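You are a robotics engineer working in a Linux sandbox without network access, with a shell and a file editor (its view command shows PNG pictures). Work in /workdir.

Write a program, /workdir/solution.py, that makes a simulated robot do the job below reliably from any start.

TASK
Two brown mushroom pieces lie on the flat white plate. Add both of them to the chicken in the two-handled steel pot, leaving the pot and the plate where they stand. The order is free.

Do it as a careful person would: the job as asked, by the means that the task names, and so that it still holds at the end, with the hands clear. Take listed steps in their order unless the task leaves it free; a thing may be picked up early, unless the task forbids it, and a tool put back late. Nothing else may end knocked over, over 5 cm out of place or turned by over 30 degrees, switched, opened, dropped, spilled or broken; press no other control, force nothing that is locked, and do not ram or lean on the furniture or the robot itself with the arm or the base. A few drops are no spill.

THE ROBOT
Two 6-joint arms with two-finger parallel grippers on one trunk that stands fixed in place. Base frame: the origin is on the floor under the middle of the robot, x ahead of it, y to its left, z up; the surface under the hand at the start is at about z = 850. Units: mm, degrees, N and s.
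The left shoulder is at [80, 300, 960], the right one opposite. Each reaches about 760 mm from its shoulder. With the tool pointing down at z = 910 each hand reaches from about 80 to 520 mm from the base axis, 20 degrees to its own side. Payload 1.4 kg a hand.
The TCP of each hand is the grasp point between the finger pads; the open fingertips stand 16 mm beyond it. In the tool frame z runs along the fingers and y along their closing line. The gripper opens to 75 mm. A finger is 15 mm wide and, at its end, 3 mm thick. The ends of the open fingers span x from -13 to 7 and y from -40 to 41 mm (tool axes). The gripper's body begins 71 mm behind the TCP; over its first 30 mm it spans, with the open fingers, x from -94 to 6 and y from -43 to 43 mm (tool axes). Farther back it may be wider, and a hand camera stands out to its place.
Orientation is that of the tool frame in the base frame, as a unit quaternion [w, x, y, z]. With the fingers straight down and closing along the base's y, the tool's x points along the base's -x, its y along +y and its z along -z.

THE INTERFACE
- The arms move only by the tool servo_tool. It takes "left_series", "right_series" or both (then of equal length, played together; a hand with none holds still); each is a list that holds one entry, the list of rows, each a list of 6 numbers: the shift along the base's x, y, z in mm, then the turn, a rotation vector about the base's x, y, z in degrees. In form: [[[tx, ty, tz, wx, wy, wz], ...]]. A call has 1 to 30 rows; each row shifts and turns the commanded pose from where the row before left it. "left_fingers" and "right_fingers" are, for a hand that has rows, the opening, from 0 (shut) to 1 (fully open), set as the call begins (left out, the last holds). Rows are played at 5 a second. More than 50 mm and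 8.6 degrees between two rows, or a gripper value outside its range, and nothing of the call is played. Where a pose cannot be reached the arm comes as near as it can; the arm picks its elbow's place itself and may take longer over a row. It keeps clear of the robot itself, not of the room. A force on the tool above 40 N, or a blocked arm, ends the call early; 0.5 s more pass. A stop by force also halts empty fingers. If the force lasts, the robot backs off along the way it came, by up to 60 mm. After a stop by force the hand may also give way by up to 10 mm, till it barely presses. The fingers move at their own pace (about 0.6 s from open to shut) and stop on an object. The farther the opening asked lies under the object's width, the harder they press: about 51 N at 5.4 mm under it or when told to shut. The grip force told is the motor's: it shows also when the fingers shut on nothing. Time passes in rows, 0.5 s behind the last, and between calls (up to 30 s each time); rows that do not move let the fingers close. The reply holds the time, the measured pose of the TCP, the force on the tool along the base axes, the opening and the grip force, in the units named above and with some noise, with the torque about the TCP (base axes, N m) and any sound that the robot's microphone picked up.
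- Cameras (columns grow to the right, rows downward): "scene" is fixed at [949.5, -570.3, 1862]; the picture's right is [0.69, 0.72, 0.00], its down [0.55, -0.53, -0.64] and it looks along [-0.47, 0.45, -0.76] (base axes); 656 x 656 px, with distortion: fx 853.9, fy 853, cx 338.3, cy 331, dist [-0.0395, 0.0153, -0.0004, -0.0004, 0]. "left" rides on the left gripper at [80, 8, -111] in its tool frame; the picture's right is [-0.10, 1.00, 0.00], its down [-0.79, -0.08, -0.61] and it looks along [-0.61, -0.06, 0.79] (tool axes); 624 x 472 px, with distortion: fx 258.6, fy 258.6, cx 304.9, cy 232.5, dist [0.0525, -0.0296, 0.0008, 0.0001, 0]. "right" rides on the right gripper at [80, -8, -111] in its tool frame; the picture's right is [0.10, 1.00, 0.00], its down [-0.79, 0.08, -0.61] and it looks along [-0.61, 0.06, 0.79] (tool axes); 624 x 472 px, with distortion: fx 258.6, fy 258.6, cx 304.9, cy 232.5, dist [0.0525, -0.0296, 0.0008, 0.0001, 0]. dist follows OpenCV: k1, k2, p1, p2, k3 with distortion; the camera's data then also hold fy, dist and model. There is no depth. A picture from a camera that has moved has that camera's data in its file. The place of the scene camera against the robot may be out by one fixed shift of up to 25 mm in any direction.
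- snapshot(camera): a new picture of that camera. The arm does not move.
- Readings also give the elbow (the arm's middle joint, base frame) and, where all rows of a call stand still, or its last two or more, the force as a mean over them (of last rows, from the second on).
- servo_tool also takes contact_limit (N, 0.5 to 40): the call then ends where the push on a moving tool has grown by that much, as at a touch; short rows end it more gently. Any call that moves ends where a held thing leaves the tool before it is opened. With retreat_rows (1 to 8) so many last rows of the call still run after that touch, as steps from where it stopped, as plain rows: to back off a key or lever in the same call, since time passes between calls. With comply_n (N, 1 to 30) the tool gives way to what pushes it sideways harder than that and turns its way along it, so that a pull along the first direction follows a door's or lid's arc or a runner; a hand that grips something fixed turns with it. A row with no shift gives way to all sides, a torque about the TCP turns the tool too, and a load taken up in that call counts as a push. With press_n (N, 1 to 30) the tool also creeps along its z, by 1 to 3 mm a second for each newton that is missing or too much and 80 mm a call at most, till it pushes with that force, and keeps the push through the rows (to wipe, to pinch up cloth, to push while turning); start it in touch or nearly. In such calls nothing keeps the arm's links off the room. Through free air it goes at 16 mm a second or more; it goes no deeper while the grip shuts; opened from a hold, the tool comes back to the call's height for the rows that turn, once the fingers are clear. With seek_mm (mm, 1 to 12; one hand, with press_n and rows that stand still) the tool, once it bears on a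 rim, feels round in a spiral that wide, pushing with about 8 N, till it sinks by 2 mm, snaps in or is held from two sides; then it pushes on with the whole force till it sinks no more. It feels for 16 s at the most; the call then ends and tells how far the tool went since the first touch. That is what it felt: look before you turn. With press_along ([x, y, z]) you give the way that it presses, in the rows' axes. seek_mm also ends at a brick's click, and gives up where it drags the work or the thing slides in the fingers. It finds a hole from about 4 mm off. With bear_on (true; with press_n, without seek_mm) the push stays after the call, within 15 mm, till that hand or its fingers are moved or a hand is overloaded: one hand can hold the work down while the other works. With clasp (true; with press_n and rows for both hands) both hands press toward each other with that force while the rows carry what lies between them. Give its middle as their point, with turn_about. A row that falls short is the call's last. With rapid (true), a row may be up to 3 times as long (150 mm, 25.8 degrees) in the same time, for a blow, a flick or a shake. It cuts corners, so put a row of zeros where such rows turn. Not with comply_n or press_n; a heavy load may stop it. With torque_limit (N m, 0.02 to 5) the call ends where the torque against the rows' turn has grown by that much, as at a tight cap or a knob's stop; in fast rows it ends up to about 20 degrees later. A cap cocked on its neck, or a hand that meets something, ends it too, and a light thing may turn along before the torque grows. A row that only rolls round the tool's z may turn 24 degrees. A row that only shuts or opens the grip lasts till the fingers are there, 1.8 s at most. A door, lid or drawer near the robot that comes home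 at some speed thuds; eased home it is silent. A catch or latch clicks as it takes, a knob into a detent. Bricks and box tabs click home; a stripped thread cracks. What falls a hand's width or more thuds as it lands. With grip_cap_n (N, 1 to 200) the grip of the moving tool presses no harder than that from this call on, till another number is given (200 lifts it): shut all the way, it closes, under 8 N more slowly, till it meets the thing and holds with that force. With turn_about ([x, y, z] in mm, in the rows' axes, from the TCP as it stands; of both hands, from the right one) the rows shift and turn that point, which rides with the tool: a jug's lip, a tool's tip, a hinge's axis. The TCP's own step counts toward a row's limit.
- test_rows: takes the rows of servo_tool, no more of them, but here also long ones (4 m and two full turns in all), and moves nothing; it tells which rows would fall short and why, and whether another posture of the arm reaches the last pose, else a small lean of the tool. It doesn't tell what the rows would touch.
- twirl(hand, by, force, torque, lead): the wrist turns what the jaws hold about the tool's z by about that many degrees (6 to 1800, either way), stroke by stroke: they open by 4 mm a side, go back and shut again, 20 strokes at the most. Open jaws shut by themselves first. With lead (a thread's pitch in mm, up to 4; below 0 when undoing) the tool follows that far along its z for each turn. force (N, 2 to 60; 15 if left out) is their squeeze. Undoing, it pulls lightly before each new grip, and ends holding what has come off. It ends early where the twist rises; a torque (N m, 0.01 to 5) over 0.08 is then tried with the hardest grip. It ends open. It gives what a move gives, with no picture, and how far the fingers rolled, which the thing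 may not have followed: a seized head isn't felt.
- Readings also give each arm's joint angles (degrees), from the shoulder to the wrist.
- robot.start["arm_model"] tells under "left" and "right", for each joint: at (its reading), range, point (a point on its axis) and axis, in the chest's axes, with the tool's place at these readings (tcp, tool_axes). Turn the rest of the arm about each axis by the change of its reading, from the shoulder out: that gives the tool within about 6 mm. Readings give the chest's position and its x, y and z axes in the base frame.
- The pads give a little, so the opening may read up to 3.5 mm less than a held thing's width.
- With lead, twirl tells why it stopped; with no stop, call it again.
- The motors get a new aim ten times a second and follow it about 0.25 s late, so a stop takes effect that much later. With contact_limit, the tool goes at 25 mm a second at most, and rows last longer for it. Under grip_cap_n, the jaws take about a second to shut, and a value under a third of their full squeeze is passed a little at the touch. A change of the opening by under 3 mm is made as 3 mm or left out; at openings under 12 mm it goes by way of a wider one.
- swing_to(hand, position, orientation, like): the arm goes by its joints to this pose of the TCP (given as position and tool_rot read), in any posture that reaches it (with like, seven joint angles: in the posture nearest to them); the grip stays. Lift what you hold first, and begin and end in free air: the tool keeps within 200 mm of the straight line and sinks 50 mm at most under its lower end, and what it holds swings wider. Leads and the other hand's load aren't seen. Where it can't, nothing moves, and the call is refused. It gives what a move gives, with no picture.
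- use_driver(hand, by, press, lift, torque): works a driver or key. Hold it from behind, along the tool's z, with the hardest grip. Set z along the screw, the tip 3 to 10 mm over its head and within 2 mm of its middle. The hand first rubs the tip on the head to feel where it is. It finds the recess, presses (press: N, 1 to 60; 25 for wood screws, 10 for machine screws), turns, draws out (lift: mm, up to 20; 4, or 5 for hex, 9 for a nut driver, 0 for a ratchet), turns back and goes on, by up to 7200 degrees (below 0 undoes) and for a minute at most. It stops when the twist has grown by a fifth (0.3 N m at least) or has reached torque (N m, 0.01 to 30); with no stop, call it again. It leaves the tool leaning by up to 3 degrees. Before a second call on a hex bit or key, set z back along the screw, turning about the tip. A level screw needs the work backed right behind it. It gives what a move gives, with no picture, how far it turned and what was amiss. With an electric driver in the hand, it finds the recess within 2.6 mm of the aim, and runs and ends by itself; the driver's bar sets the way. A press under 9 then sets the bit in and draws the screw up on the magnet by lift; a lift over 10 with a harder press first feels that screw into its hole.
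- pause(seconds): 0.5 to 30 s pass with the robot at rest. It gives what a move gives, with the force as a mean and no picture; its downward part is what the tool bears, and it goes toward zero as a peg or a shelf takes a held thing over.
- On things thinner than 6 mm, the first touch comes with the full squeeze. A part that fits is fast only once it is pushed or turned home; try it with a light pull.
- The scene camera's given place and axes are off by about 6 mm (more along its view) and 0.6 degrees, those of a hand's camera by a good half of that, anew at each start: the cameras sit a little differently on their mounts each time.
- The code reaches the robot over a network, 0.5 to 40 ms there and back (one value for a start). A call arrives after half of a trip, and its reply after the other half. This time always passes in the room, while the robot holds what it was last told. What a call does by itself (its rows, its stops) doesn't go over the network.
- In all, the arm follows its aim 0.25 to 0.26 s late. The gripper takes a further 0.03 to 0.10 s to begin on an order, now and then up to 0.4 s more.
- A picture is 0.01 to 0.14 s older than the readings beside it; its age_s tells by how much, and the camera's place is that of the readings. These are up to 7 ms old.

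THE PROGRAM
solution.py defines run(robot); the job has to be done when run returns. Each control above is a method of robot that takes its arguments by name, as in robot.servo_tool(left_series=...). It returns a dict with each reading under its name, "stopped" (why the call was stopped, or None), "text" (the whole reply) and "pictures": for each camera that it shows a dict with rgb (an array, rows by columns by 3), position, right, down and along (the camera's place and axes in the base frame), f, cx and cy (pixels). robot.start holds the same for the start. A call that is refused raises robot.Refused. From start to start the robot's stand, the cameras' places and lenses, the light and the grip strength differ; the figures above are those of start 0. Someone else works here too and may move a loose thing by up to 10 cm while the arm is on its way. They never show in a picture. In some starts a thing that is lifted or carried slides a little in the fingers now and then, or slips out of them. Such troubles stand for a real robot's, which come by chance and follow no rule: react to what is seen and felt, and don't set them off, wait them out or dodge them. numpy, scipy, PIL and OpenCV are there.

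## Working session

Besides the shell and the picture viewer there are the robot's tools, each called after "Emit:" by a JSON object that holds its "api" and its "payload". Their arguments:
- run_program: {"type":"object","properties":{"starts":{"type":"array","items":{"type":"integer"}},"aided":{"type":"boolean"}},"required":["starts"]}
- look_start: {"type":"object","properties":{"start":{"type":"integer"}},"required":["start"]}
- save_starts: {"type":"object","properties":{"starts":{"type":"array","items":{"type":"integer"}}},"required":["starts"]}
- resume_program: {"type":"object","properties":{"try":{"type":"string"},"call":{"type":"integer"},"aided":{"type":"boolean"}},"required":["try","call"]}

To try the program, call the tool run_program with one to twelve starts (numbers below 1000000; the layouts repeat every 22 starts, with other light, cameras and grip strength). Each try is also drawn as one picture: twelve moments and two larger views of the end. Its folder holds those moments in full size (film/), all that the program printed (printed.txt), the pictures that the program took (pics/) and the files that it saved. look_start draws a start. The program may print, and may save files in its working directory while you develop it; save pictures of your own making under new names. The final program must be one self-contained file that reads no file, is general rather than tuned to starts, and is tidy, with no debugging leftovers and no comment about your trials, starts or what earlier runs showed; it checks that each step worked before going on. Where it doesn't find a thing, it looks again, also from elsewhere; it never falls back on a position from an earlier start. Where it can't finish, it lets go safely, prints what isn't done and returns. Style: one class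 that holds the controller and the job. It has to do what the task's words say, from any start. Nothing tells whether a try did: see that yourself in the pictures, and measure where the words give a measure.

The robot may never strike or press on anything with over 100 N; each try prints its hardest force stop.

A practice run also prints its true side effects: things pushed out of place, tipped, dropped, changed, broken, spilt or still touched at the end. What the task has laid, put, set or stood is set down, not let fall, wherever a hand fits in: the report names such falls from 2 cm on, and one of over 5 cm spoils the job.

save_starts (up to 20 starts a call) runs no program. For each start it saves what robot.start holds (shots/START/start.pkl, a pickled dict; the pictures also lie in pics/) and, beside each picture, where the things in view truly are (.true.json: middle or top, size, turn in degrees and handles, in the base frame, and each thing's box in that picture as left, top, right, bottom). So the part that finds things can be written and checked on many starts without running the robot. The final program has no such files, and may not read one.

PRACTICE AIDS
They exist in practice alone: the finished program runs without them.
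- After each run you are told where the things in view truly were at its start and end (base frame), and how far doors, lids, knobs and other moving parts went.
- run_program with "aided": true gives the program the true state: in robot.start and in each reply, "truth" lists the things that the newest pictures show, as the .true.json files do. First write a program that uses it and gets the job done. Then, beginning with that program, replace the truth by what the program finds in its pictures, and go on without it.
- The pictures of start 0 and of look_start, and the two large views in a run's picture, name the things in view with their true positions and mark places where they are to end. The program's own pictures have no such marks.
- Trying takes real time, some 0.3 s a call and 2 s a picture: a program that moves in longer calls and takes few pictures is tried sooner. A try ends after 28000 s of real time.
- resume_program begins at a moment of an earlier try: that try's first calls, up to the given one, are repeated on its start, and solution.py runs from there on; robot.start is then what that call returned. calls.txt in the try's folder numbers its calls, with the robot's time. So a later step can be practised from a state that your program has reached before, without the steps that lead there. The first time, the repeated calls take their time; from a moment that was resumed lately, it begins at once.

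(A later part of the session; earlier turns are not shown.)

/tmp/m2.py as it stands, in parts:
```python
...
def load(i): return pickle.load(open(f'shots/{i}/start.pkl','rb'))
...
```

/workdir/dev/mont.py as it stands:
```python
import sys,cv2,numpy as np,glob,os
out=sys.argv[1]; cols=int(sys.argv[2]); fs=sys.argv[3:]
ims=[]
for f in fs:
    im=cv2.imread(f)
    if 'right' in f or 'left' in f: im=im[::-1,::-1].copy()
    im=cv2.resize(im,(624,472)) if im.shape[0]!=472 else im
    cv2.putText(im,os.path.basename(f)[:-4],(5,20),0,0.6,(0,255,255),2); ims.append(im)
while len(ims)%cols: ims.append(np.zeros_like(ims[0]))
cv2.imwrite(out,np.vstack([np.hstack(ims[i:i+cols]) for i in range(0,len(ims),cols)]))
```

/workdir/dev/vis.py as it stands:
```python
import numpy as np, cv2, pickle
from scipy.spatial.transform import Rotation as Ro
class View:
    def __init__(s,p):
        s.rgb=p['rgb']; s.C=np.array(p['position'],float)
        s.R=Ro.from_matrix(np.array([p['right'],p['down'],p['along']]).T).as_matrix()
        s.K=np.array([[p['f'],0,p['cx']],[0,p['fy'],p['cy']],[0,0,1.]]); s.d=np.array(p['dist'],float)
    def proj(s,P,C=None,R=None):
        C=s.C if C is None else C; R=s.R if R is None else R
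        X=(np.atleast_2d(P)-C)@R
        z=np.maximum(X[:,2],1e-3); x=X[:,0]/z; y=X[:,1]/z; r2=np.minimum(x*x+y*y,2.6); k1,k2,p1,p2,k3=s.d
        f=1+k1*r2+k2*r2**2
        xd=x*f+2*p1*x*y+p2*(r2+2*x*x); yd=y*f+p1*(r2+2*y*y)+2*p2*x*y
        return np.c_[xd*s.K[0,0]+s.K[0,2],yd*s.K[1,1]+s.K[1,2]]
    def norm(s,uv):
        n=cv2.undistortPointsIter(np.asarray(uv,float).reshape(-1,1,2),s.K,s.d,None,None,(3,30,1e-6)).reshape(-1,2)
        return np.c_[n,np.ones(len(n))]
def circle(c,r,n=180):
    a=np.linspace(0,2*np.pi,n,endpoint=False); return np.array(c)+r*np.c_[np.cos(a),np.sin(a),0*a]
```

Emit:
{"api": "run_program", "payload": {"starts": [0,1,7,11,14,20], "aided": true}}

```text
start 0: the program ran to its end; ended at 47 s after 46 calls; force stops 0; side effects: none; picture: runs/004_start0/film.png
truly, at the start (base frame, mm): mushroom piece middle [421.0, 149.0, 863.0], turned -90.0 degrees; pot top [560.0, -130.0, 854.0], turned -90.0 degrees; mushroom piece middle [418.0, 90.0, 862.0], turned -90.0 degrees; chicken piece middle [488.0, -167.0, 908.0], turned -98.0 degrees; chicken piece middle [523.0, -193.0, 904.0], turned -151.0 degrees; chicken piece middle [534.0, -191.0, 865.0], turned -24.0 degrees; side plate middle [420.0, 120.0, 860.0], turned -90.0 degrees; chicken piece middle [511.0, -141.0, 897.0], turned -84.0 degrees; chicken piece middle [547.0, -161.0, 890.0], turned -140.0 degrees; chicken piece middle [589.0, -200.0, 892.0], turned -156.0 degrees; chicken piece middle [499.0, -104.0, 869.0], turned -114.0 degrees; ginger slice middle [538.0, -128.0, 889.0], turned -93.0 degrees; chicken piece middle [485.0, -94.0, 892.0], turned -123.0 degrees; ginger slice middle [561.0, -138.0, 903.0], turned -1.0 degrees; chicken piece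 middle [542.0, -114.0, 869.0], turned -128.0 degrees; steel pot middle [560.0, -130.0, 901.0], turned -90.0 degrees
truly, at the end (base frame, mm): mushroom piece middle [421.0, 149.0, 863.0], turned -90.0 degrees; pot top [560.0, -130.0, 854.0], turned -90.0 degrees; mushroom piece middle [418.0, 90.0, 862.0], turned -90.0 degrees; chicken piece middle [488.0, -167.0, 908.0], turned -98.0 degrees; chicken piece middle [511.0, -141.0, 897.0], turned -84.0 degrees; chicken piece middle [523.0, -193.0, 904.0], turned -151.0 degrees; ginger slice middle [561.0, -138.0, 903.0], turned -1.0 degrees; chicken piece middle [525.0, -104.0, 896.0], turned -60.0 degrees; ginger slice middle [538.0, -128.0, 889.0], turned -93.0 degrees; chicken piece middle [547.0, -161.0, 890.0], turned -140.0 degrees; chicken piece middle [485.0, -94.0, 892.0], turned -123.0 degrees; steel pot middle [560.0, -130.0, 901.0], turned -90.0 degrees; chicken piece middle [565.0, -83.0, 910.0], turned -97.0 degrees; chicken piece middle [575.0, -120.0, 897.0], turned -18.0 degrees; chicken piece middle [516.0, -76.0, 892.0], turned -133.0 degrees; chicken piece middle [545.0, -68.0, 896.0], turned -69.0 degrees
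, 92.1, -71.0]
14.5 to [ 461. -180. 1060.] err [0.1 1.8 1.6] [-0.8 -0.6  0.7] F [2.1, 0.5, 1.9] None [22.3, 14.0, 0.0, 74.0, 62.8, 92.1, -48.1]
17.2 to [ 462. -153. 1060.] err [-0.9 -1.3  5.5] [-0.3 -0.7 -0.3] F [-1.3, 0.6, 0.3] None [20.4, 20.0, 0.0, 63.4, 67.0, 91.4, 1.4]
19.5 to [ 479. -142. 1060.] err [-0.9 -0.2 -0.3] [0.1 0.2 0.2] F [-3.1, -0.7, -0.5] None [16.8, 23.0, 0.0, 61.5, 66.7, 88.8, 38.2]
21.5 to [ 446. -137. 1060.] err [ 2.6  1.5 -5.7] [ 0.5  1.  -0.6] F [4.0, 1.4, 2.0] None [21.9, 18.9, 0.0, 67.2, 65.6, 91.1, 13.7]
23.8 to [ 440.  -40. 1020.] err [-0.2 -3.9  6.4] [ 0.4 -1.2 -0.4] F [-4.2, -2.8, -2.0] None [33.0, 30.1, 0.0, 56.6, 68.0, 83.3, -15.2]
25.7 to [402.  32. 972.] err [-0.1  0.8  5.4] [-0.  -0.3  0.2] F [1.2, 0.8, 1.2] None [41.2, 30.9, 0.0, 67.5, 55.8, 74.0, -30.3]
27.3 to [410.  61. 932.] err [-2.6 -0.7 -3. ] [-0.2  0.7  0.7] F [0.0, 0.7, 0.3] None [43.2, 37.4, 0.0, 68.2, 49.2, 74.1, -28.8]
28.6 to [415.  80. 902.] err [-1.9  0.5  0.5] [ 0.2 -0.   0.2] F [-2.5, -3.4, -0.2] None [44.5, 41.6, 0.0, 67.3, 44.5, 75.1, -27.1]
29.9 to [417.  85. 890.] err [ 0.2 -0.6 -1.1] [-0.2 -0.1 -0.1] F [-3.5, -3.1, -0.1] None [44.7, 43.5, 0.0, 67.1, 42.9, 75.5, -26.9]
31.6 to [402.  32. 972.] err [ 2.2  4.4 -9. ] [-0.5 -0.2 -0.6] F [3.5, 3.2, 0.8] None [41.6, 32.0, 0.0, 69.0, 53.4, 74.8, -29.4]
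33.2 to [402.  92. 973.] err [ 0.7 -3.4  3.6] [-0.   0.   0.3] F [1.1, 0.7, 0.8] None [45.0, 32.0, 0.0, 69.6, 42.8, 73.1, -21.9]
34.7 to [412. 120. 933.] err [-3.5 -1.   4. ] [0.3 0.3 0.2] F [-3.9, -4.2, -1.8] None [47.0, 38.6, 0.0, 68.0, 37.1, 74.1, -19.8]
36.0 to [418. 139. 903.] err [-0.2  1.7  3. ] [ 0.5 -0.4  0. ] F [-4.4, -4.8, -1.8] None [48.1, 44.6, 0.0, 65.2, 33.1, 75.2, -19.0]
37.3 to [419. 144. 891.] err [ 0.8 -0.2 -0.8] [ 0.   0.1 -0.3] F [-4.5, -4.5, -0.6] None [48.1, 46.9, 0.0, 64.6, 32.0, 75.3, -18.8]
39.1 to [402.  92. 973.] err [ 4.6  2.6 -7.9] [-0.6  0.2 -0.3] F [3.3, 3.1, 0.2] None [45.3, 34.1, 0.0, 68.6, 41.9, 73.9, -21.3]
42.0 to [ 443. -128. 1020.] err [-1.   0.  -0.2] [0.  0.2 0.8] F [0.9, 0.9, -2.2] None [22.8, 12.4, 0.0, 85.0, 50.3, 83.5, -10.0]
43.7 to [ 522. -143. 1005.] err [-3.8 -2.6  6.9] [ 0.1 -0.7  0.2] F [-5.2, -1.6, -2.3] None [18.6, 23.4, 0.0, 73.9, 46.1, 90.0, -0.4]
45.0 to [ 532. -140.  975.] err [3.4 0.9 2.3] [ 0.3 -0.3 -0.3] F [-0.4, -0.2, 2.0] None [18.8, 27.5, 0.0, 75.7, 40.4, 90.1, 0.3]
46.6 to [ 503. -149. 1020.] err [  0.    0.9 -10.1] [-0.3  0.5 -0.2] F [4.8, 1.0, 2.0] None [18.9, 20.8, 0.0, 77.3, 46.4, 90.3, 0.3]

start 1: the program ran to its end; ended at 46 s after 46 calls; force stops 0; side effects: none; picture: runs/004_start1/film.png
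truly, at the start (base frame, mm): mushroom piece middle [471.0, 99.0, 863.0], turned -90.0 degrees; mushroom piece middle [468.0, 40.0, 862.0], turned -90.0 degrees; chicken piece middle [538.0, -217.0, 908.0], turned -98.0 degrees; chicken piece middle [573.0, -243.0, 904.0], turned -151.0 degrees; chicken piece middle [561.0, -191.0, 897.0], turned -84.0 degrees; chicken piece middle [597.0, -211.0, 890.0], turned -140.0 degrees; chicken piece middle [575.0, -154.0, 896.0], turned -60.0 degrees; ginger slice middle [611.0, -188.0, 903.0], turned -1.0 degrees; steel pot middle [610.0, -180.0, 901.0], turned -90.0 degrees; chicken piece middle [634.0, -241.0, 866.0], turned 20.0 degrees; chicken piece middle [639.0, -250.0, 892.0], turned -156.0 degrees; side plate middle [470.0, 70.0, 860.0], turned -90.0 degrees; chicken piece middle [640.0, -205.0, 880.0], turned -133.0 degrees; chicken piece middle [625.0, -170.0, 897.0], turned -18.0 degrees; chicken piece middle [615.0, -133.0, 910.0], turned -97.0 degrees; chicken piece middle [669.0, -227.0, 879.0], turned -75.0 degrees
truly, at the end (base frame, mm): mushroom piece middle [471.0, 99.0, 863.0], turned -90.0 degrees; mushroom piece middle [468.0, 40.0, 862.0], turned -90.0 degrees; chicken piece middle [538.0, -217.0, 908.0], turned -98.0 degrees; chicken piece middle [561.0, -191.0, 897.0], turned -84.0 degrees; ginger slice middle [611.0, -188.0, 903.0], turned -1.0 degrees; chicken piece middle [573.0, -243.0, 904.0], turned -151.0 degrees; chicken piece middle [575.0, -154.0, 896.0], turned -60.0 degrees; ginger slice middle [588.0, -178.0, 889.0], turned -93.0 degrees; chicken piece middle [615.0, -133.0, 910.0], turned -97.0 degrees; chicken piece middle [597.0, -211.0, 890.0], turned -140.0 degrees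; steel pot middle [610.0, -180.0, 901.0], turned -90.0 degrees; chicken piece middle [566.0, -126.0, 892.0], turned -133.0 degrees; chicken piece middle [625.0, -170.0, 897.0], turned -18.0 degrees; chicken piece middle [595.0, -118.0, 896.0], turned -69.0 degrees; chicken piece middle [592.0, -164.0, 869.0], turned -128.0 degrees; chicken piece middle [650.0, -132.0, 910.0], turned -112.0 degrees
71.8]
14.2 to [ 506. -218. 1060.] err [1.6 2.3 2. ] [-0.9 -0.4  0.9] F [5.3, 2.3, 2.8] None [15.5, 23.3, 0.0, 61.4, 66.2, 92.0, -48.5]
17.0 to [ 510. -192. 1060.] err [-3.7 -0.4  6.1] [-0.1 -0.6 -0.4] F [-6.0, -0.1, -3.6] None [13.9, 29.7, 0.0, 48.9, 71.8, 91.1, 1.7]
19.3 to [ 529. -182. 1060.] err [ 1.  -0.3 -1.5] [-0.2 -0.   0.1] F [-10.4, -2.2, -7.4] None [10.5, 34.5, 0.0, 43.9, 72.7, 89.3, 38.3]
21.2 to [ 496. -174. 1060.] err [ 2.  -2.7 -5.5] [ 0.6  1.2 -0.9] F [5.5, 0.8, 3.2] None [14.7, 28.6, 0.0, 52.9, 70.5, 90.8, 13.3]
23.8 to [ 440.  -40. 1020.] err [-1.9 -0.6  7.3] [ 0.3 -1.   0.1] F [2.6, 1.7, 2.5] None [33.5, 30.5, 0.0, 55.8, 68.6, 83.3, -15.3]
25.7 to [452. -18. 972.] err [-2.5  2.3  0.6] [ 0.1  0.  -0.1] F [-4.6, -2.1, -0.7] None [32.5, 34.3, 0.0, 63.0, 59.6, 70.2, -38.4]
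27.0 to [460.  11. 932.] err [ 0.7 -3.8  1.2] [0.1 0.1 0.7] F [-4.7, -3.6, -0.3] None [34.0, 39.8, 0.0, 62.9, 54.0, 70.5, -37.5]
28.3 to [465.  30. 902.] err [ 0.4 -0.  -1.6] [-0.3  0.3  0.1] F [-5.8, -3.6, -0.7] None [36.1, 45.0, 0.0, 61.5, 49.7, 71.8, -35.1]
29.7 to [467.  35. 890.] err [4.4 2.4 6.2] [ 0.7 -0.8 -0.3] F [-0.5, -1.3, 1.7] None [36.3, 45.9, 0.0, 61.4, 47.3, 71.8, -34.3]
31.4 to [452. -18. 972.] err [ -1.8   2.8 -18.6] [-1.3  1.3 -0.1] F [0.8, 1.6, -0.8] None [32.7, 36.2, 0.0, 63.8, 58.8, 70.8, -38.3]
32.9 to [452.  42. 973.] err [ 1.1 -3.4  2.5] [-0.1  0.   0.1] F [3.9, 2.9, 1.6] None [36.1, 34.3, 0.0, 65.8, 46.9, 68.3, -29.6]
34.4 to [462.  70. 933.] err [-1.6 -0.3 11.6] [ 0.9 -1.1 -0. ] F [-1.1, -1.2, 1.8] None [38.7, 38.9, 0.0, 66.1, 39.5, 69.7, -27.0]
35.7 to [468.  89. 903.] err [ 0.9 -0.2 -2.6] [ 0.1  0.4 -0. ] F [-5.6, -4.5, -1.1] None [39.7, 46.4, 0.0, 62.8, 36.5, 70.1, -25.9]
37.1 to [469.  94. 891.] err [-2.8 -1.2  0.6] [-0.5  0.4  0.1] F [-4.2, -4.6, 0.0] None [40.3, 47.4, 0.0, 62.7, 35.9, 70.8, -25.8]
38.8 to [452.  42. 973.] err [ 4.   6.5 -9.6] [-0.  -0.2 -0.4] F [3.3, 3.1, -0.7] None [37.0, 35.9, 0.0, 66.0, 44.3, 69.2, -28.3]
41.5 to [ 494. -164. 1020.] err [-1.  -1.6 -0.3] [-0.4  0.7  0.9] F [2.1, 0.8, -1.7] None [15.8, 21.1, 0.0, 73.4, 53.9, 83.4, -10.6]
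43.2 to [ 571. -189. 1005.] err [-6.2 -0.6  8. ] [ 0.1 -0.5  0.1] F [-5.3, -1.3, -2.9] None [12.4, 32.5, 0.0, 59.9, 51.0, 89.9, 0.0]
44.5 to [ 581. -186.  975.] err [2.8 1.4 7. ] [ 0.4 -1.3 -0.4] F [1.1, -0.6, 1.5] None [12.5, 35.9, 0.0, 62.1, 44.7, 90.3, 0.5]
46.1 to [ 551. -193. 1020.] err [  4.8   0.5 -12.9] [-0.1  0.6 -0.3] F [2.6, 1.7, 0.5] None [12.3, 31.0, 0.0, 63.1, 50.5, 90.1, 0.2]

start 7: the program ran to its end; ended at 46 s after 46 calls; force stops 0; side effects: none; picture: runs/004_start7/film.png
truly, at the start (base frame, mm): mushroom piece middle [471.0, 99.0, 863.0], turned -90.0 degrees; mushroom piece middle [468.0, 40.0, 862.0], turned -90.0 degrees; side plate middle [470.0, 70.0, 860.0], turned -90.0 degrees; steel pot middle [610.0, -180.0, 901.0], turned -90.0 degrees; chicken piece middle [639.0, -250.0, 892.0], turned -156.0 degrees; chicken piece middle [595.0, -118.0, 896.0], turned -69.0 degrees; chicken piece middle [615.0, -133.0, 910.0], turned -97.0 degrees; chicken piece middle [669.0, -227.0, 879.0], turned -75.0 degrees; chicken piece middle [673.0, -207.0, 866.0], turned 64.0 degrees; right ring key middle [662.0, 430.0, 856.0], slid to -0.0 (shut 0.0, open 2.0); chicken piece middle [667.0, -182.0, 895.0], turned -37.0 degrees; chicken piece middle [636.0, -121.0, 874.0], turned 156.0 degrees; chicken piece middle [650.0, -132.0, 910.0], turned -112.0 degrees; chicken piece middle [672.0, -158.0, 873.0], turned 112.0 degrees; trivet middle [675.0, 100.0, 859.0], turned -90.0 degrees; hob plus key middle [662.0, 555.0, 856.0], slid to -0.0 (shut 0.0, open 2.0)
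truly, at the end (base frame, mm): mushroom piece middle [471.0, 99.0, 863.0], turned -90.0 degrees; mushroom piece middle [468.0, 40.0, 862.0], turned -90.0 degrees; chicken piece middle [538.0, -217.0, 908.0], turned -98.0 degrees; chicken piece middle [561.0, -191.0, 897.0], turned -84.0 degrees; ginger slice middle [611.0, -188.0, 903.0], turned -1.0 degrees; chicken piece middle [573.0, -243.0, 904.0], turned -151.0 degrees; chicken piece middle [575.0, -154.0, 896.0], turned -60.0 degrees; ginger slice middle [588.0, -178.0, 889.0], turned -93.0 degrees; chicken piece middle [535.0, -144.0, 892.0], turned -123.0 degrees; chicken piece middle [597.0, -211.0, 890.0], turned -140.0 degrees; chicken piece middle [615.0, -133.0, 910.0], turned -97.0 degrees; steel pot middle [610.0, -180.0, 901.0], turned -90.0 degrees; chicken piece middle [566.0, -126.0, 892.0], turned -133.0 degrees; chicken piece middle [625.0, -170.0, 897.0], turned -18.0 degrees; chicken piece middle [595.0, -118.0, 896.0], turned -69.0 degrees; chicken piece middle [549.0, -154.0, 869.0], turned -114.0 degrees
truly, parts that move: right ring key slides from 0 (shut) to 2 (open) mm: -0 at the start, -0 to -0 on the way, -0 at the end; hob plus key slides from 0 (shut) to 2 (open) mm: -0 at the start, -0 to -0 on the way, -0 at the end; right food cupboard door turns from 0 (shut) to 108 (open) degrees: 0 at the start, 0 to 0 on the way, 0 at the end; hob power key slides from 0 (shut) to 2 (open) mm: -0 at the start, -0 to -0 on the way, -0 at the end
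9, -71.7]
14.3 to [ 506. -218. 1060.] err [-1.3  2.5  1.8] [-0.7 -0.4  0.7] F [4.9, 1.5, 3.0] None [15.6, 22.4, 0.0, 62.6, 65.8, 91.9, -48.2]
17.0 to [ 510. -192. 1060.] err [-1.7 -0.7  6.1] [-0.3 -0.9 -0.2] F [-6.1, -0.8, -3.6] None [13.9, 30.0, 0.0, 48.5, 71.8, 91.4, 1.3]
19.3 to [ 529. -182. 1060.] err [ 0.5 -0.1 -1.1] [0.2 0.1 0.1] F [0.1, 0.3, 1.7] None [10.4, 34.3, 0.0, 44.2, 72.6, 88.8, 38.3]
21.2 to [ 496. -174. 1060.] err [ 2.8 -1.2 -6.2] [ 0.4  1.  -0.9] F [5.6, 0.9, 2.9] None [15.0, 28.6, 0.0, 53.1, 70.1, 91.0, 13.3]
23.8 to [ 440.  -40. 1020.] err [-2.1 -2.2  6.2] [ 0.5 -0.9 -0.1] F [-3.7, -2.5, -1.4] None [33.2, 30.2, 0.0, 56.4, 68.3, 83.1, -15.2]
25.7 to [452. -18. 972.] err [-2.1  2.1  3.7] [-0.2 -0.3  0.3] F [2.5, 2.0, 1.9] None [32.5, 34.5, 0.0, 61.9, 60.6, 70.4, -39.0]
27.2 to [460.  11. 932.] err [ 0.1 -1.2 -2.6] [0.1 0.5 0.4] F [-8.8, -5.2, -3.0] None [34.3, 40.3, 0.0, 63.0, 53.5, 70.5, -37.0]
28.6 to [465.  30. 902.] err [-1.5 -0.8  0.5] [-0.   0.3  0.2] F [-5.4, -4.4, -1.3] None [36.0, 44.3, 0.0, 62.3, 49.5, 71.5, -35.1]
29.9 to [467.  35. 890.] err [1.8 0.3 1.4] [-0.  -0.3 -0. ] F [-5.8, -3.9, -0.1] None [36.4, 46.0, 0.0, 62.0, 47.5, 72.0, -34.6]
31.6 to [452. -18. 972.] err [  0.3   2.7 -12.5] [-1.   0.7 -0.4] F [-0.6, 0.1, -1.9] None [32.5, 36.0, 0.0, 63.0, 59.1, 70.8, -38.3]
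33.1 to [452.  42. 973.] err [ 4.7 -1.8  2.5] [ 0.1 -0.6  0. ] F [4.6, 2.5, 1.0] None [36.1, 34.6, 0.0, 65.5, 46.2, 68.5, -29.5]
34.6 to [462.  70. 933.] err [-3.2 -0.7 12.2] [ 1.1 -0.6  0.3] F [0.0, -1.8, 1.2] None [38.6, 38.8, 0.0, 65.9, 40.0, 69.3, -27.1]
36.0 to [468.  89. 903.] err [-0.4 -0.4 -1.2] [-0.2  0.5  0.2] F [-5.1, -5.7, -1.3] None [39.8, 46.4, 0.0, 62.2, 37.4, 70.1, -26.1]
37.3 to [469.  94. 891.] err [1.7 0.8 3.4] [ 0.3 -0.4  0. ] F [-0.7, -1.5, 0.7] None [40.2, 47.5, 0.0, 62.4, 35.1, 70.7, -25.8]
39.0 to [452.  42. 973.] err [ -2.1   3.4 -14.9] [-1.1  0.6 -0.7] F [3.2, 2.5, 0.2] None [37.3, 35.2, 0.0, 67.9, 44.2, 69.9, -27.9]
41.7 to [ 494. -164. 1020.] err [-0.7 -0.5 -3.3] [0.2 0.7 0.9] F [2.5, 1.7, -0.6] None [15.7, 21.0, 0.0, 74.3, 52.8, 82.9, -10.3]
43.4 to [ 571. -189. 1005.] err [-2.4  0.4 12.6] [-0.2 -1.1  0. ] F [-6.2, -1.8, -2.3] None [12.6, 33.3, 0.0, 57.8, 51.9, 90.4, 0.0]
44.8 to [ 581. -186.  975.] err [ 2.3 -0.7  5.5] [ 0.1 -0.9 -0.5] F [-2.2, 0.2, 0.5] None [12.3, 36.0, 0.0, 62.0, 45.1, 90.4, 0.3]
46.3 to [ 551. -193. 1020.] err [  3.1  -0.1 -12.9] [-0.2  0.7 -0.4] F [3.1, 1.5, 1.1] None [12.2, 30.6, 0.0, 63.7, 50.5, 90.2, 0.3]

start 11: the program ran to its end; ended at 47 s after 46 calls; force stops 0; side effects: none; picture: runs/004_start11/film.png
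truly, at the start (base frame, mm): mushroom piece middle [471.0, 149.0, 863.0], turned -90.0 degrees; mushroom piece middle [468.0, 90.0, 862.0], turned -90.0 degrees; side plate middle [470.0, 120.0, 860.0], turned -90.0 degrees; chicken piece middle [573.0, -193.0, 904.0], turned -151.0 degrees; chicken piece middle [597.0, -161.0, 890.0], turned -140.0 degrees; ginger slice middle [588.0, -128.0, 889.0], turned -93.0 degrees; chicken piece middle [639.0, -200.0, 892.0], turned -156.0 degrees; chicken piece middle [575.0, -104.0, 896.0], turned -60.0 degrees; ginger slice middle [611.0, -138.0, 903.0], turned -1.0 degrees; steel pot middle [610.0, -130.0, 901.0], turned -90.0 degrees; chicken piece middle [640.0, -155.0, 880.0], turned -133.0 degrees; chicken piece middle [566.0, -76.0, 892.0], turned -133.0 degrees; chicken piece middle [625.0, -120.0, 897.0], turned -18.0 degrees; chicken piece middle [669.0, -177.0, 879.0], turned -75.0 degrees; chicken piece middle [595.0, -68.0, 896.0], turned -69.0 degrees; chicken piece middle [615.0, -83.0, 910.0], turned -97.0 degrees
truly, at the end (base frame, mm): mushroom piece middle [471.0, 149.0, 863.0], turned -90.0 degrees; mushroom piece middle [468.0, 90.0, 862.0], turned -90.0 degrees; chicken piece middle [538.0, -167.0, 908.0], turned -98.0 degrees; chicken piece middle [561.0, -141.0, 897.0], turned -84.0 degrees; chicken piece middle [573.0, -193.0, 904.0], turned -151.0 degrees; ginger slice middle [611.0, -138.0, 903.0], turned -1.0 degrees; chicken piece middle [575.0, -104.0, 896.0], turned -60.0 degrees; ginger slice middle [588.0, -128.0, 889.0], turned -93.0 degrees; chicken piece middle [597.0, -161.0, 890.0], turned -140.0 degrees; chicken piece middle [535.0, -94.0, 892.0], turned -123.0 degrees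; chicken piece middle [615.0, -83.0, 910.0], turned -97.0 degrees; steel pot middle [610.0, -130.0, 901.0], turned -90.0 degrees; chicken piece middle [625.0, -120.0, 897.0], turned -18.0 degrees; chicken piece middle [566.0, -76.0, 892.0], turned -133.0 degrees; chicken piece middle [595.0, -68.0, 896.0], turned -69.0 degrees; chicken piece middle [549.0, -104.0, 869.0], turned -114.0 degrees
 -71.8]
14.5 to [ 509. -177. 1060.] err [0.5 3.2 1.6] [-0.6 -0.3  0.5] F [4.6, 2.0, 3.9] None [20.4, 26.7, 0.0, 56.4, 67.7, 91.8, -47.9]
17.2 to [ 512. -150. 1060.] err [-2.8 -2.6  6.8] [-0.5 -0.7 -0.3] F [-5.5, -2.4, -3.7] None [18.5, 34.7, 0.0, 40.5, 75.2, 91.3, 1.2]
19.6 to [ 529. -139. 1060.] err [-0.1  0.5  1. ] [ 0.5 -0.2  0. ] F [1.7, 0.3, 1.9] None [15.4, 39.3, 0.0, 35.3, 76.1, 88.8, 38.6]
21.7 to [ 496. -134. 1060.] err [ 2.9 -1.  -9.2] [ 0.1  1.2 -0.7] F [5.8, 1.6, 3.2] None [19.8, 32.9, 0.0, 47.2, 72.1, 91.1, 13.1]
24.3 to [ 440.  -40. 1020.] err [-2.5 -2.   8.4] [ 0.3 -1.1 -0. ] F [-2.8, -1.7, -2.1] None [33.4, 30.2, 0.0, 56.1, 68.6, 83.3, -15.3]
26.2 to [452.  32. 972.] err [-1.6 -2.8  0.6] [-0.4  0.2 -0.1] F [-6.8, -5.0, -2.5] None [37.1, 42.7, 0.0, 49.0, 64.2, 72.3, -34.0]
27.7 to [460.  61. 932.] err [-0.7  2.2  1. ] [0.2 0.4 0.6] F [-5.0, -5.0, -1.0] None [39.3, 50.2, 0.0, 45.2, 59.8, 72.4, -32.3]
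29.1 to [465.  80. 902.] err [2.2 1.6 1.2] [ 0.2 -0.6  0.1] F [-1.4, -0.8, 0.4] None [40.6, 54.9, 0.0, 43.5, 55.7, 73.7, -30.8]
30.4 to [467.  85. 890.] err [ 1.2 -0.1  0.6] [-0.  -0.1  0.1] F [-4.4, -2.7, 0.3] None [40.8, 56.3, 0.0, 43.7, 54.5, 73.8, -30.6]
32.1 to [452.  32. 972.] err [  2.1   4.1 -11.2] [-0.2  0.3 -0.5] F [5.2, 4.8, 2.4] None [37.4, 44.2, 0.0, 49.2, 62.2, 72.4, -33.3]
33.6 to [452.  92. 973.] err [-1.7 -5.2 -1.1] [-0.8  0.5  0.3] F [4.6, 3.9, 1.2] None [40.9, 43.1, 0.0, 51.9, 51.3, 71.1, -25.5]
35.2 to [462. 120. 933.] err [-3.2 -1.1  8.1] [0.5 0.  0.2] F [-4.3, -4.7, -1.8] None [43.0, 49.5, 0.0, 48.3, 46.4, 71.9, -23.2]
36.5 to [468. 139. 903.] err [0.2 0.9 0.6] [ 0.3 -0.4 -0.1] F [-5.3, -5.6, -0.5] None [44.1, 56.6, 0.0, 43.9, 43.4, 73.0, -22.2]
37.8 to [469. 144. 891.] err [2.7 2.1 2.7] [ 0.6 -0.6 -0.1] F [-4.3, -5.0, 0.2] None [44.2, 59.0, 0.0, 41.7, 42.9, 73.0, -22.2]
39.6 to [452.  92. 973.] err [  0.2   4.3 -11.9] [-0.7  0.3 -0.3] F [-1.3, -1.4, -1.3] None [41.8, 44.8, 0.0, 51.4, 49.5, 72.0, -24.3]
42.5 to [ 493. -124. 1020.] err [-1.2 -1.2 -2. ] [-0.   0.7  0.8] F [0.7, 0.3, -1.3] None [20.5, 24.1, 0.0, 69.5, 54.6, 83.1, -10.5]
44.2 to [ 572. -142. 1005.] err [-3.2 -1.1 12.2] [ 0.2 -0.9  0. ] F [-6.0, -1.5, -2.9] None [17.2, 37.1, 0.0, 51.6, 54.3, 90.1, -0.1]
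45.5 to [ 581. -139.  975.] err [0.8 1.  1.2] [ 0.1 -0.4 -0.1] F [-5.1, -1.3, -1.4] None [17.3, 39.9, 0.0, 56.3, 47.4, 90.1, 0.1]
47.1 to [ 553. -148. 1020.] err [  4.1   1.1 -12.9] [-0.5  1.  -0.2] F [1.5, 0.6, -1.3] None [17.3, 35.1, 0.0, 56.5, 53.5, 90.3, 0.1]

start 14: the program ran to its end; ended at 48 s after 46 calls; force stops 0; side effects: none; picture: runs/004_start14/film.png
truly, at the start (base frame, mm): mushroom piece middle [471.0, 149.0, 863.0], turned -90.0 degrees; mushroom piece middle [468.0, 90.0, 862.0], turned -90.0 degrees; side plate middle [470.0, 120.0, 860.0], turned -90.0 degrees; chicken piece middle [538.0, -167.0, 908.0], turned -98.0 degrees; chicken piece middle [573.0, -193.0, 904.0], turned -151.0 degrees; chicken piece middle [551.0, -152.0, 866.0], turned -69.0 degrees; chicken piece middle [584.0, -191.0, 865.0], turned -24.0 degrees; chicken piece middle [561.0, -141.0, 897.0], turned -84.0 degrees; chicken piece middle [597.0, -161.0, 890.0], turned -140.0 degrees; chicken piece middle [549.0, -104.0, 869.0], turned -114.0 degrees; chicken piece middle [535.0, -94.0, 892.0], turned -123.0 degrees; ginger slice middle [588.0, -128.0, 889.0], turned -93.0 degrees; chicken piece middle [639.0, -200.0, 892.0], turned -156.0 degrees; chicken piece middle [634.0, -191.0, 866.0], turned 20.0 degrees; chicken piece middle [575.0, -104.0, 896.0], turned -60.0 degrees; ginger slice middle [611.0, -138.0, 903.0], turned -1.0 degrees
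truly, at the end (base frame, mm): mushroom piece middle [471.0, 149.0, 863.0], turned -90.0 degrees; mushroom piece middle [468.0, 90.0, 862.0], turned -90.0 degrees; chicken piece middle [538.0, -167.0, 908.0], turned -98.0 degrees; chicken piece middle [561.0, -141.0, 897.0], turned -84.0 degrees; chicken piece middle [573.0, -193.0, 904.0], turned -151.0 degrees; ginger slice middle [611.0, -138.0, 903.0], turned -1.0 degrees; chicken piece middle [575.0, -104.0, 896.0], turned -60.0 degrees; ginger slice middle [588.0, -128.0, 889.0], turned -93.0 degrees; chicken piece middle [597.0, -161.0, 890.0], turned -140.0 degrees; chicken piece middle [615.0, -83.0, 910.0], turned -97.0 degrees; steel pot middle [610.0, -130.0, 901.0], turned -90.0 degrees; chicken piece middle [625.0, -120.0, 897.0], turned -18.0 degrees; chicken piece middle [566.0, -76.0, 892.0], turned -133.0 degrees; chicken piece middle [551.0, -152.0, 866.0], turned -69.0 degrees; chicken piece middle [595.0, -68.0, 896.0], turned -69.0 degrees; chicken piece middle [549.0, -104.0, 869.0], turned -114.0 degrees
1.6, -71.6]
14.8 to [ 509. -177. 1060.] err [1.5 3.3 1.4] [-0.5 -0.4  0.8] F [4.2, 2.4, 2.2] None [20.3, 27.0, 0.0, 56.0, 67.9, 91.6, -48.3]
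17.6 to [ 512. -150. 1060.] err [-2.8 -1.6  6.3] [-0.1 -0.6 -0.2] F [-3.4, -0.3, -2.8] None [18.6, 34.8, 0.0, 40.4, 75.2, 91.2, 1.3]
20.1 to [ 529. -139. 1060.] err [-0.3  0.2 -0.3] [-0.2  0.   0. ] F [5.1, 2.6, 3.3] None [15.6, 39.8, 0.0, 34.5, 76.7, 89.4, 38.5]
22.1 to [ 496. -134. 1060.] err [ 1.9  0.1 -6.8] [ 0.1  1.3 -0.7] F [5.6, 1.8, 3.3] None [20.0, 33.2, 0.0, 46.0, 73.0, 91.1, 13.2]
24.7 to [ 440.  -40. 1020.] err [-0.5 -1.7 11.4] [ 0.8 -1.5 -0.1] F [0.5, -0.7, 1.9] None [33.2, 30.2, 0.0, 55.5, 68.5, 83.2, -15.4]
26.7 to [452.  32. 972.] err [-0.4 -1.3 -2.7] [-0.7  0.6 -0.2] F [-5.0, -3.8, -2.6] None [37.1, 43.9, 0.0, 47.6, 64.8, 72.4, -33.8]
28.1 to [460.  61. 932.] err [0.3 0.7 0.8] [0.1 0.1 0.8] F [-1.4, -1.3, -0.1] None [39.2, 49.8, 0.0, 45.8, 59.5, 72.5, -32.7]
29.5 to [465.  80. 902.] err [-1.3 -1.1 -2.6] [-0.1  0.4  0. ] F [-5.5, -5.7, -0.2] None [40.4, 54.5, 0.0, 44.9, 55.6, 73.2, -30.8]
30.9 to [467.  85. 890.] err [1.5 1.7 5.4] [ 0.8 -0.7  0.2] F [-1.1, -1.7, 0.5] None [40.8, 55.2, 0.0, 45.0, 53.3, 73.5, -30.6]
32.7 to [452.  32. 972.] err [ -0.3   3.2 -16.1] [-1.4  1.  -0.2] F [2.8, 2.2, -0.8] None [37.7, 45.0, 0.0, 48.5, 63.4, 73.0, -33.4]
34.2 to [452.  92. 973.] err [ 1.5 -2.6  1.7] [-0.2 -0.3 -0.3] F [3.1, 2.8, 1.3] None [41.0, 43.1, 0.0, 51.7, 50.3, 71.5, -24.9]
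35.8 to [462. 120. 933.] err [-1.6 -3.3  8.5] [ 0.4 -0.1  0.2] F [-5.5, -5.6, -1.2] None [42.7, 49.6, 0.0, 48.0, 46.9, 71.7, -23.6]
37.2 to [468. 139. 903.] err [-0.3  2.1  2.4] [ 0.5 -0.5  0.1] F [-5.0, -5.4, -0.3] None [44.2, 56.7, 0.0, 43.4, 43.6, 72.9, -22.3]
38.6 to [469. 144. 891.] err [ 0.6 -0.   1.2] [ 0.1 -0.   0. ] F [-4.0, -3.6, -0.6] None [44.1, 58.7, 0.0, 42.4, 43.1, 72.9, -22.3]
40.4 to [452.  92. 973.] err [  0.6   4.1 -10.1] [-0.6  0.1 -0.3] F [4.4, 4.0, 0.3] None [41.7, 44.6, 0.0, 51.6, 49.3, 71.9, -24.4]
43.3 to [ 493. -124. 1020.] err [-1.  -0.  -2.3] [0.2 0.5 0.8] F [2.5, 1.2, -0.6] None [20.6, 24.0, 0.0, 70.0, 54.0, 83.0, -10.2]
45.2 to [ 572. -142. 1005.] err [-1.4 -0.5 12.7] [ 0.1 -1.  -0.3] F [5.6, 1.1, 3.6] None [17.3, 37.8, 0.0, 50.4, 54.7, 90.3, 0.2]
46.6 to [ 581. -139.  975.] err [0.3 0.9 4.1] [ 0.2 -0.6 -0.2] F [0.3, -0.7, 2.1] None [17.3, 39.7, 0.0, 56.1, 47.6, 90.3, 0.3]
48.2 to [ 553. -148. 1020.] err [  1.7   0.6 -16.4] [-0.6  1.7 -0.2] F [0.5, -0.1, -2.5] None [17.2, 35.0, 0.0, 57.1, 53.7, 90.3, 0.2]

start 20: the program ran to its end; ended at 48 s after 46 calls; force stops 0; side effects: none; picture: runs/004_start20/film.png
truly, at the start (base frame, mm): mushroom piece middle [471.0, 149.0, 863.0], turned -90.0 degrees; mushroom piece middle [468.0, 90.0, 862.0], turned -90.0 degrees; side plate middle [470.0, 120.0, 860.0], turned -90.0 degrees; chicken piece middle [538.0, -167.0, 908.0], turned -98.0 degrees; chicken piece middle [573.0, -193.0, 904.0], turned -151.0 degrees; chicken piece middle [561.0, -141.0, 897.0], turned -84.0 degrees; chicken piece middle [597.0, -161.0, 890.0], turned -140.0 degrees; chicken piece middle [639.0, -200.0, 892.0], turned -156.0 degrees; chicken piece middle [634.0, -191.0, 866.0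], turned 20.0 degrees; chicken piece middle [575.0, -104.0, 896.0], turned -60.0 degrees; ginger slice middle [611.0, -138.0, 903.0], turned -1.0 degrees; steel pot middle [610.0, -130.0, 901.0], turned -90.0 degrees; chicken piece middle [640.0, -155.0, 880.0], turned -133.0 degrees; chicken piece middle [625.0, -120.0, 897.0], turned -18.0 degrees; chicken piece middle [669.0, -177.0, 879.0], turned -75.0 degrees; chicken piece middle [615.0, -83.0, 910.0], turned -97.0 degrees
truly, at the end (base frame, mm): mushroom piece middle [471.0, 149.0, 863.0], turned -90.0 degrees; mushroom piece middle [468.0, 90.0, 862.0], turned -90.0 degrees; chicken piece middle [538.0, -167.0, 908.0], turned -98.0 degrees; chicken piece middle [561.0, -141.0, 897.0], turned -84.0 degrees; chicken piece middle [573.0, -193.0, 904.0], turned -151.0 degrees; ginger slice middle [611.0, -138.0, 903.0], turned -1.0 degrees; chicken piece middle [575.0, -104.0, 896.0], turned -60.0 degrees; ginger slice middle [588.0, -128.0, 889.0], turned -93.0 degrees; chicken piece middle [597.0, -161.0, 890.0], turned -140.0 degrees; chicken piece middle [615.0, -83.0, 910.0], turned -97.0 degrees; steel pot middle [610.0, -130.0, 901.0], turned -90.0 degrees; chicken piece middle [625.0, -120.0, 897.0], turned -18.0 degrees; chicken piece middle [566.0, -76.0, 892.0], turned -133.0 degrees; chicken piece middle [595.0, -68.0, 896.0], turned -69.0 degrees; chicken piece middle [592.0, -114.0, 869.0], turned -128.0 degrees; chicken piece middle [650.0, -82.0, 910.0], turned -112.0 degrees
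8 to [ 509. -177. 1060.] err [-0.1  2.5  0.7] [-0.8 -0.3  0.7] F [4.2, 1.8, 3.1] None [20.3, 26.7, 0.0, 56.7, 67.7, 91.9, -48.3]
17.6 to [ 512. -150. 1060.] err [-0.8 -0.3  4.6] [-0.5 -0.6 -0.1] F [-4.3, -0.8, -2.9] None [18.8, 35.6, 0.0, 39.5, 75.5, 91.5, 1.2]
20.0 to [ 529. -139. 1060.] err [ 0.1  0.8 -2.6] [ 0.1  0.2 -0.2] F [2.3, 1.1, 2.1] None [15.5, 39.4, 0.0, 35.9, 75.8, 89.2, 38.9]
22.2 to [ 496. -134. 1060.] err [ 2.3 -1.1 -3.5] [ 0.5  0.8 -0.5] F [1.7, -1.1, -1.3] None [19.7, 32.7, 0.0, 46.2, 72.7, 90.9, 13.0]
24.8 to [ 440.  -40. 1020.] err [-1.5 -1.5  7.5] [ 0.5 -1.  -0.2] F [-4.2, -2.9, -3.0] None [33.3, 30.5, 0.0, 55.9, 68.5, 83.3, -15.0]
26.8 to [452.  32. 972.] err [-0.8 -1.3  0.6] [-0.2  0.1 -0. ] F [-5.4, -4.1, -1.4] None [37.1, 42.9, 0.0, 48.8, 64.0, 72.2, -34.0]
28.4 to [460.  61. 932.] err [-0.2  0.1  0.1] [-0.1  0.3  0.6] F [-5.3, -4.8, -2.5] None [39.2, 50.0, 0.0, 45.6, 59.7, 72.6, -32.5]
29.8 to [465.  80. 902.] err [-0.3 -0.   0.6] [-0.   0.4  0.2] F [-5.4, -4.9, -1.6] None [40.4, 55.1, 0.0, 43.0, 56.8, 73.2, -30.9]
31.1 to [467.  85. 890.] err [2.9 1.7 4.2] [ 0.8 -0.8 -0.1] F [-0.7, -1.9, 0.6] None [40.7, 55.5, 0.0, 44.7, 53.2, 73.6, -30.4]
32.9 to [452.  32. 972.] err [ -1.9   2.  -16.3] [-1.5  0.8 -0.2] F [3.6, 3.0, 0.5] None [37.8, 44.0, 0.0, 50.3, 62.5, 73.1, -33.4]
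34.5 to [452.  92. 973.] err [ 0.8 -4.5  0. ] [-0.3  0.   0.2] F [0.1, -0.7, -0.4] None [40.8, 43.1, 0.0, 51.9, 50.6, 71.1, -25.5]
36.1 to [462. 120. 933.] err [-2.8  0.1  9.9] [ 0.7 -0.4 -0. ] F [-6.4, -4.5, -2.3] None [43.1, 49.3, 0.0, 48.4, 46.2, 72.1, -23.1]
37.5 to [468. 139. 903.] err [ 0.8 -0.3  1.7] [0.3 0.  0.2] F [-5.5, -5.5, -1.6] None [43.8, 57.1, 0.0, 42.7, 44.5, 72.4, -22.6]
38.8 to [469. 144. 891.] err [2.2 2.  0.8] [ 0.2 -0.4 -0.2] F [-6.1, -5.6, -1.0] None [44.3, 59.3, 0.0, 41.3, 43.3, 73.3, -22.1]
40.6 to [452.  92. 973.] err [-2.6  2.5 -9.6] [-0.8  0.7 -0.3] F [-2.3, -2.0, -1.7] None [41.7, 44.2, 0.0, 51.9, 49.9, 71.7, -24.3]
43.6 to [ 493. -124. 1020.] err [ 1.4  1.4 -2.7] [-0.1 -0.   0.9] F [0.3, 0.6, -1.1] None [20.8, 24.2, 0.0, 69.8, 53.7, 83.5, -10.4]
45.4 to [ 572. -142. 1005.] err [-2.  -0.8 13. ] [ 0.  -1.2 -0. ] F [-6.1, -2.0, -3.1] None [17.2, 37.4, 0.0, 51.1, 54.4, 90.3, -0.1]
46.7 to [ 581. -139.  975.] err [-0.  -1.3  0.2] [-0.2  0.1 -0.2] F [-4.8, -1.3, -0.5] None [17.1, 40.1, 0.0, 55.9, 48.1, 90.2, 0.0]
48.3 to [ 553. -148. 1020.] err [ 5.1  0.5 -8. ] [-0.1  0.1 -0.2] F [5.8, 2.0, 2.1] None [17.1, 34.4, 0.0, 56.8, 52.9, 90.1, 0.0]
```

```bash
cd /workdir/runs/004_start20/pics; python3 /workdir/dev/mont.py /tmp/a.png 3 $(ls *_right.png | sed -n '2,10p')
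```

```text
(no output)
```

View /tmp/a.png

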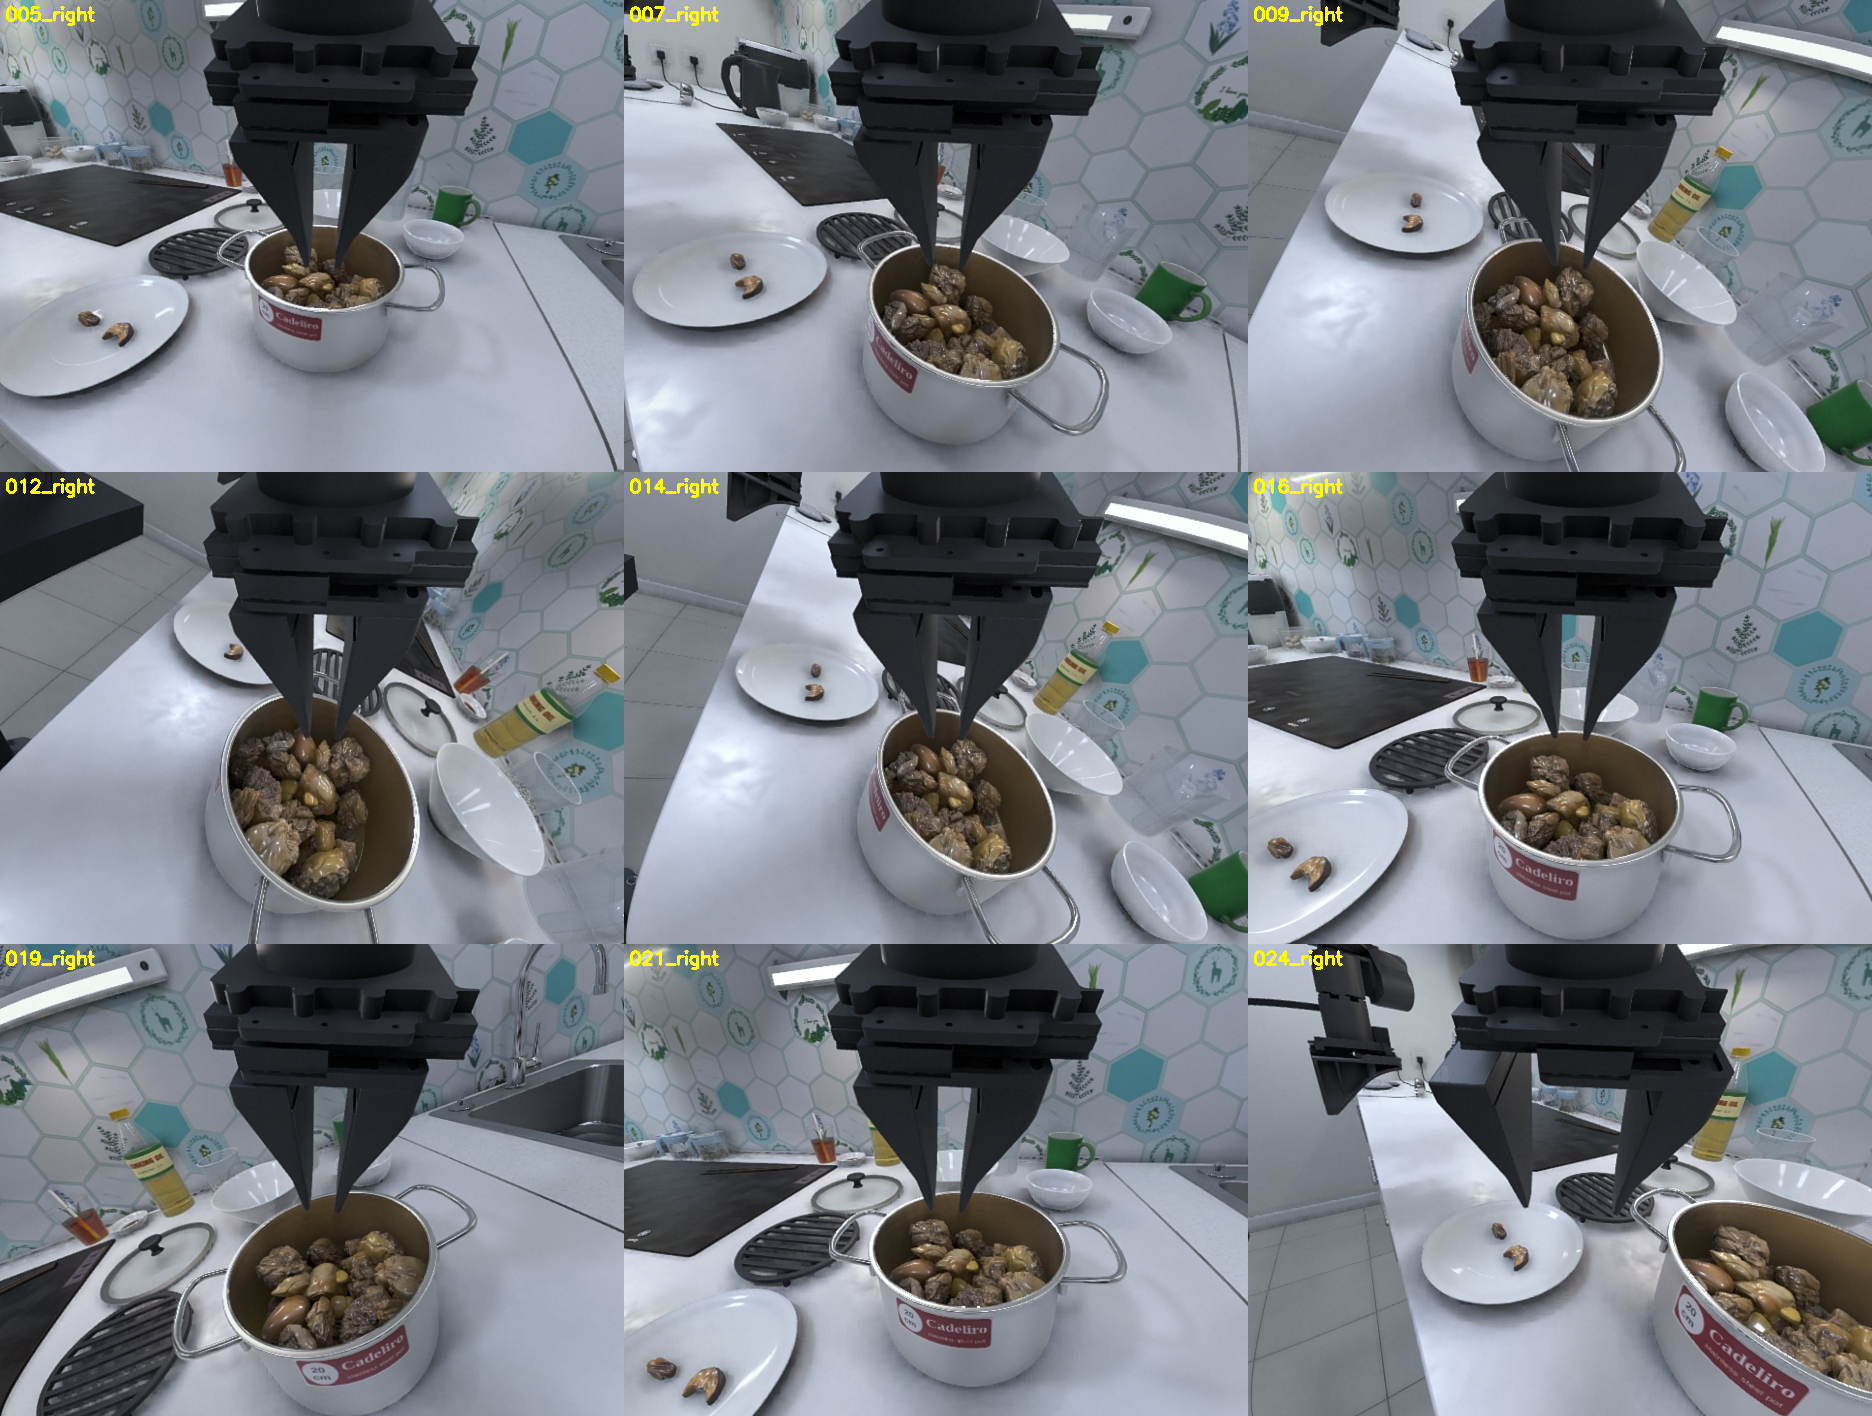

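```bash
cd /workdir; cat > /tmp/seg.py <<'E'
import sys; sys.path.insert(0,'/workdir/dev')
from vis import *
import glob
def warm(rgb):
    f=cv2.GaussianBlur(rgb.astype(np.float32),(0,0),0.7)
    g=f.sum(2); pick=(g>np.percentile(g,60))&(f.max(2)<250)
    white=np.median(f[pick],0); f=f/white
    return (f[...,0]-f[...,2])/(f[...,0]+f[...,2]+0.1),f,white
if __name__=='__main__':
    ims=[]
    for i in (5,13,19,20):
        s=pickle.load(open(f'shots/{i}/start.pkl','rb')); w,f,wh=warm(s['pictures']['scene']['rgb']); print(wh)
        ims.append(cv2.resize(cv2.applyColorMap(np.clip(w*600,0,255).astype(np.uint8),cv2.COLORMAP_JET),(624,472),interpolation=cv2.INTER_NEAREST))
    for n,k in ((20,2),(20,13),(20,17),(14,5),(14,20),(0,17),(1,17),(7,17)):
        s,log=pickle.load(open(f'runs/004_start{n}/log.pkl','rb')); w,f,wh=warm(log[k][3]['pictures']['right']['rgb']); print(wh)
        ims.append(cv2.applyColorMap(np.clip(w*600,0,255).astype(np.uint8),cv2.COLORMAP_JET)[::-1,::-1])
    cv2.imwrite('/tmp/a.png',np.vstack([np.hstack(ims[i:i+3]) for i in range(0,12,3)]))
E
python3 /tmp/seg.py
```

```text
[183.62224 185.15552 186.93892]
[191.38748 186.2424  179.7161 ]
[203.03952 195.41986 189.71199]
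[139.40747 155.77423 176.0845 ]
[167.91843 173.56636 185.47185]
[178.34158 183.98834 194.8635 ]
[170.79778 177.13136 188.27454]
[189.03683 179.92047 174.80225]
[177.56378 168.74591 165.71123]
[159.93039 150.10542 144.6345 ]
[178.27951 179.0407  187.97794]
[198.21475 192.19577 191.48973]
```

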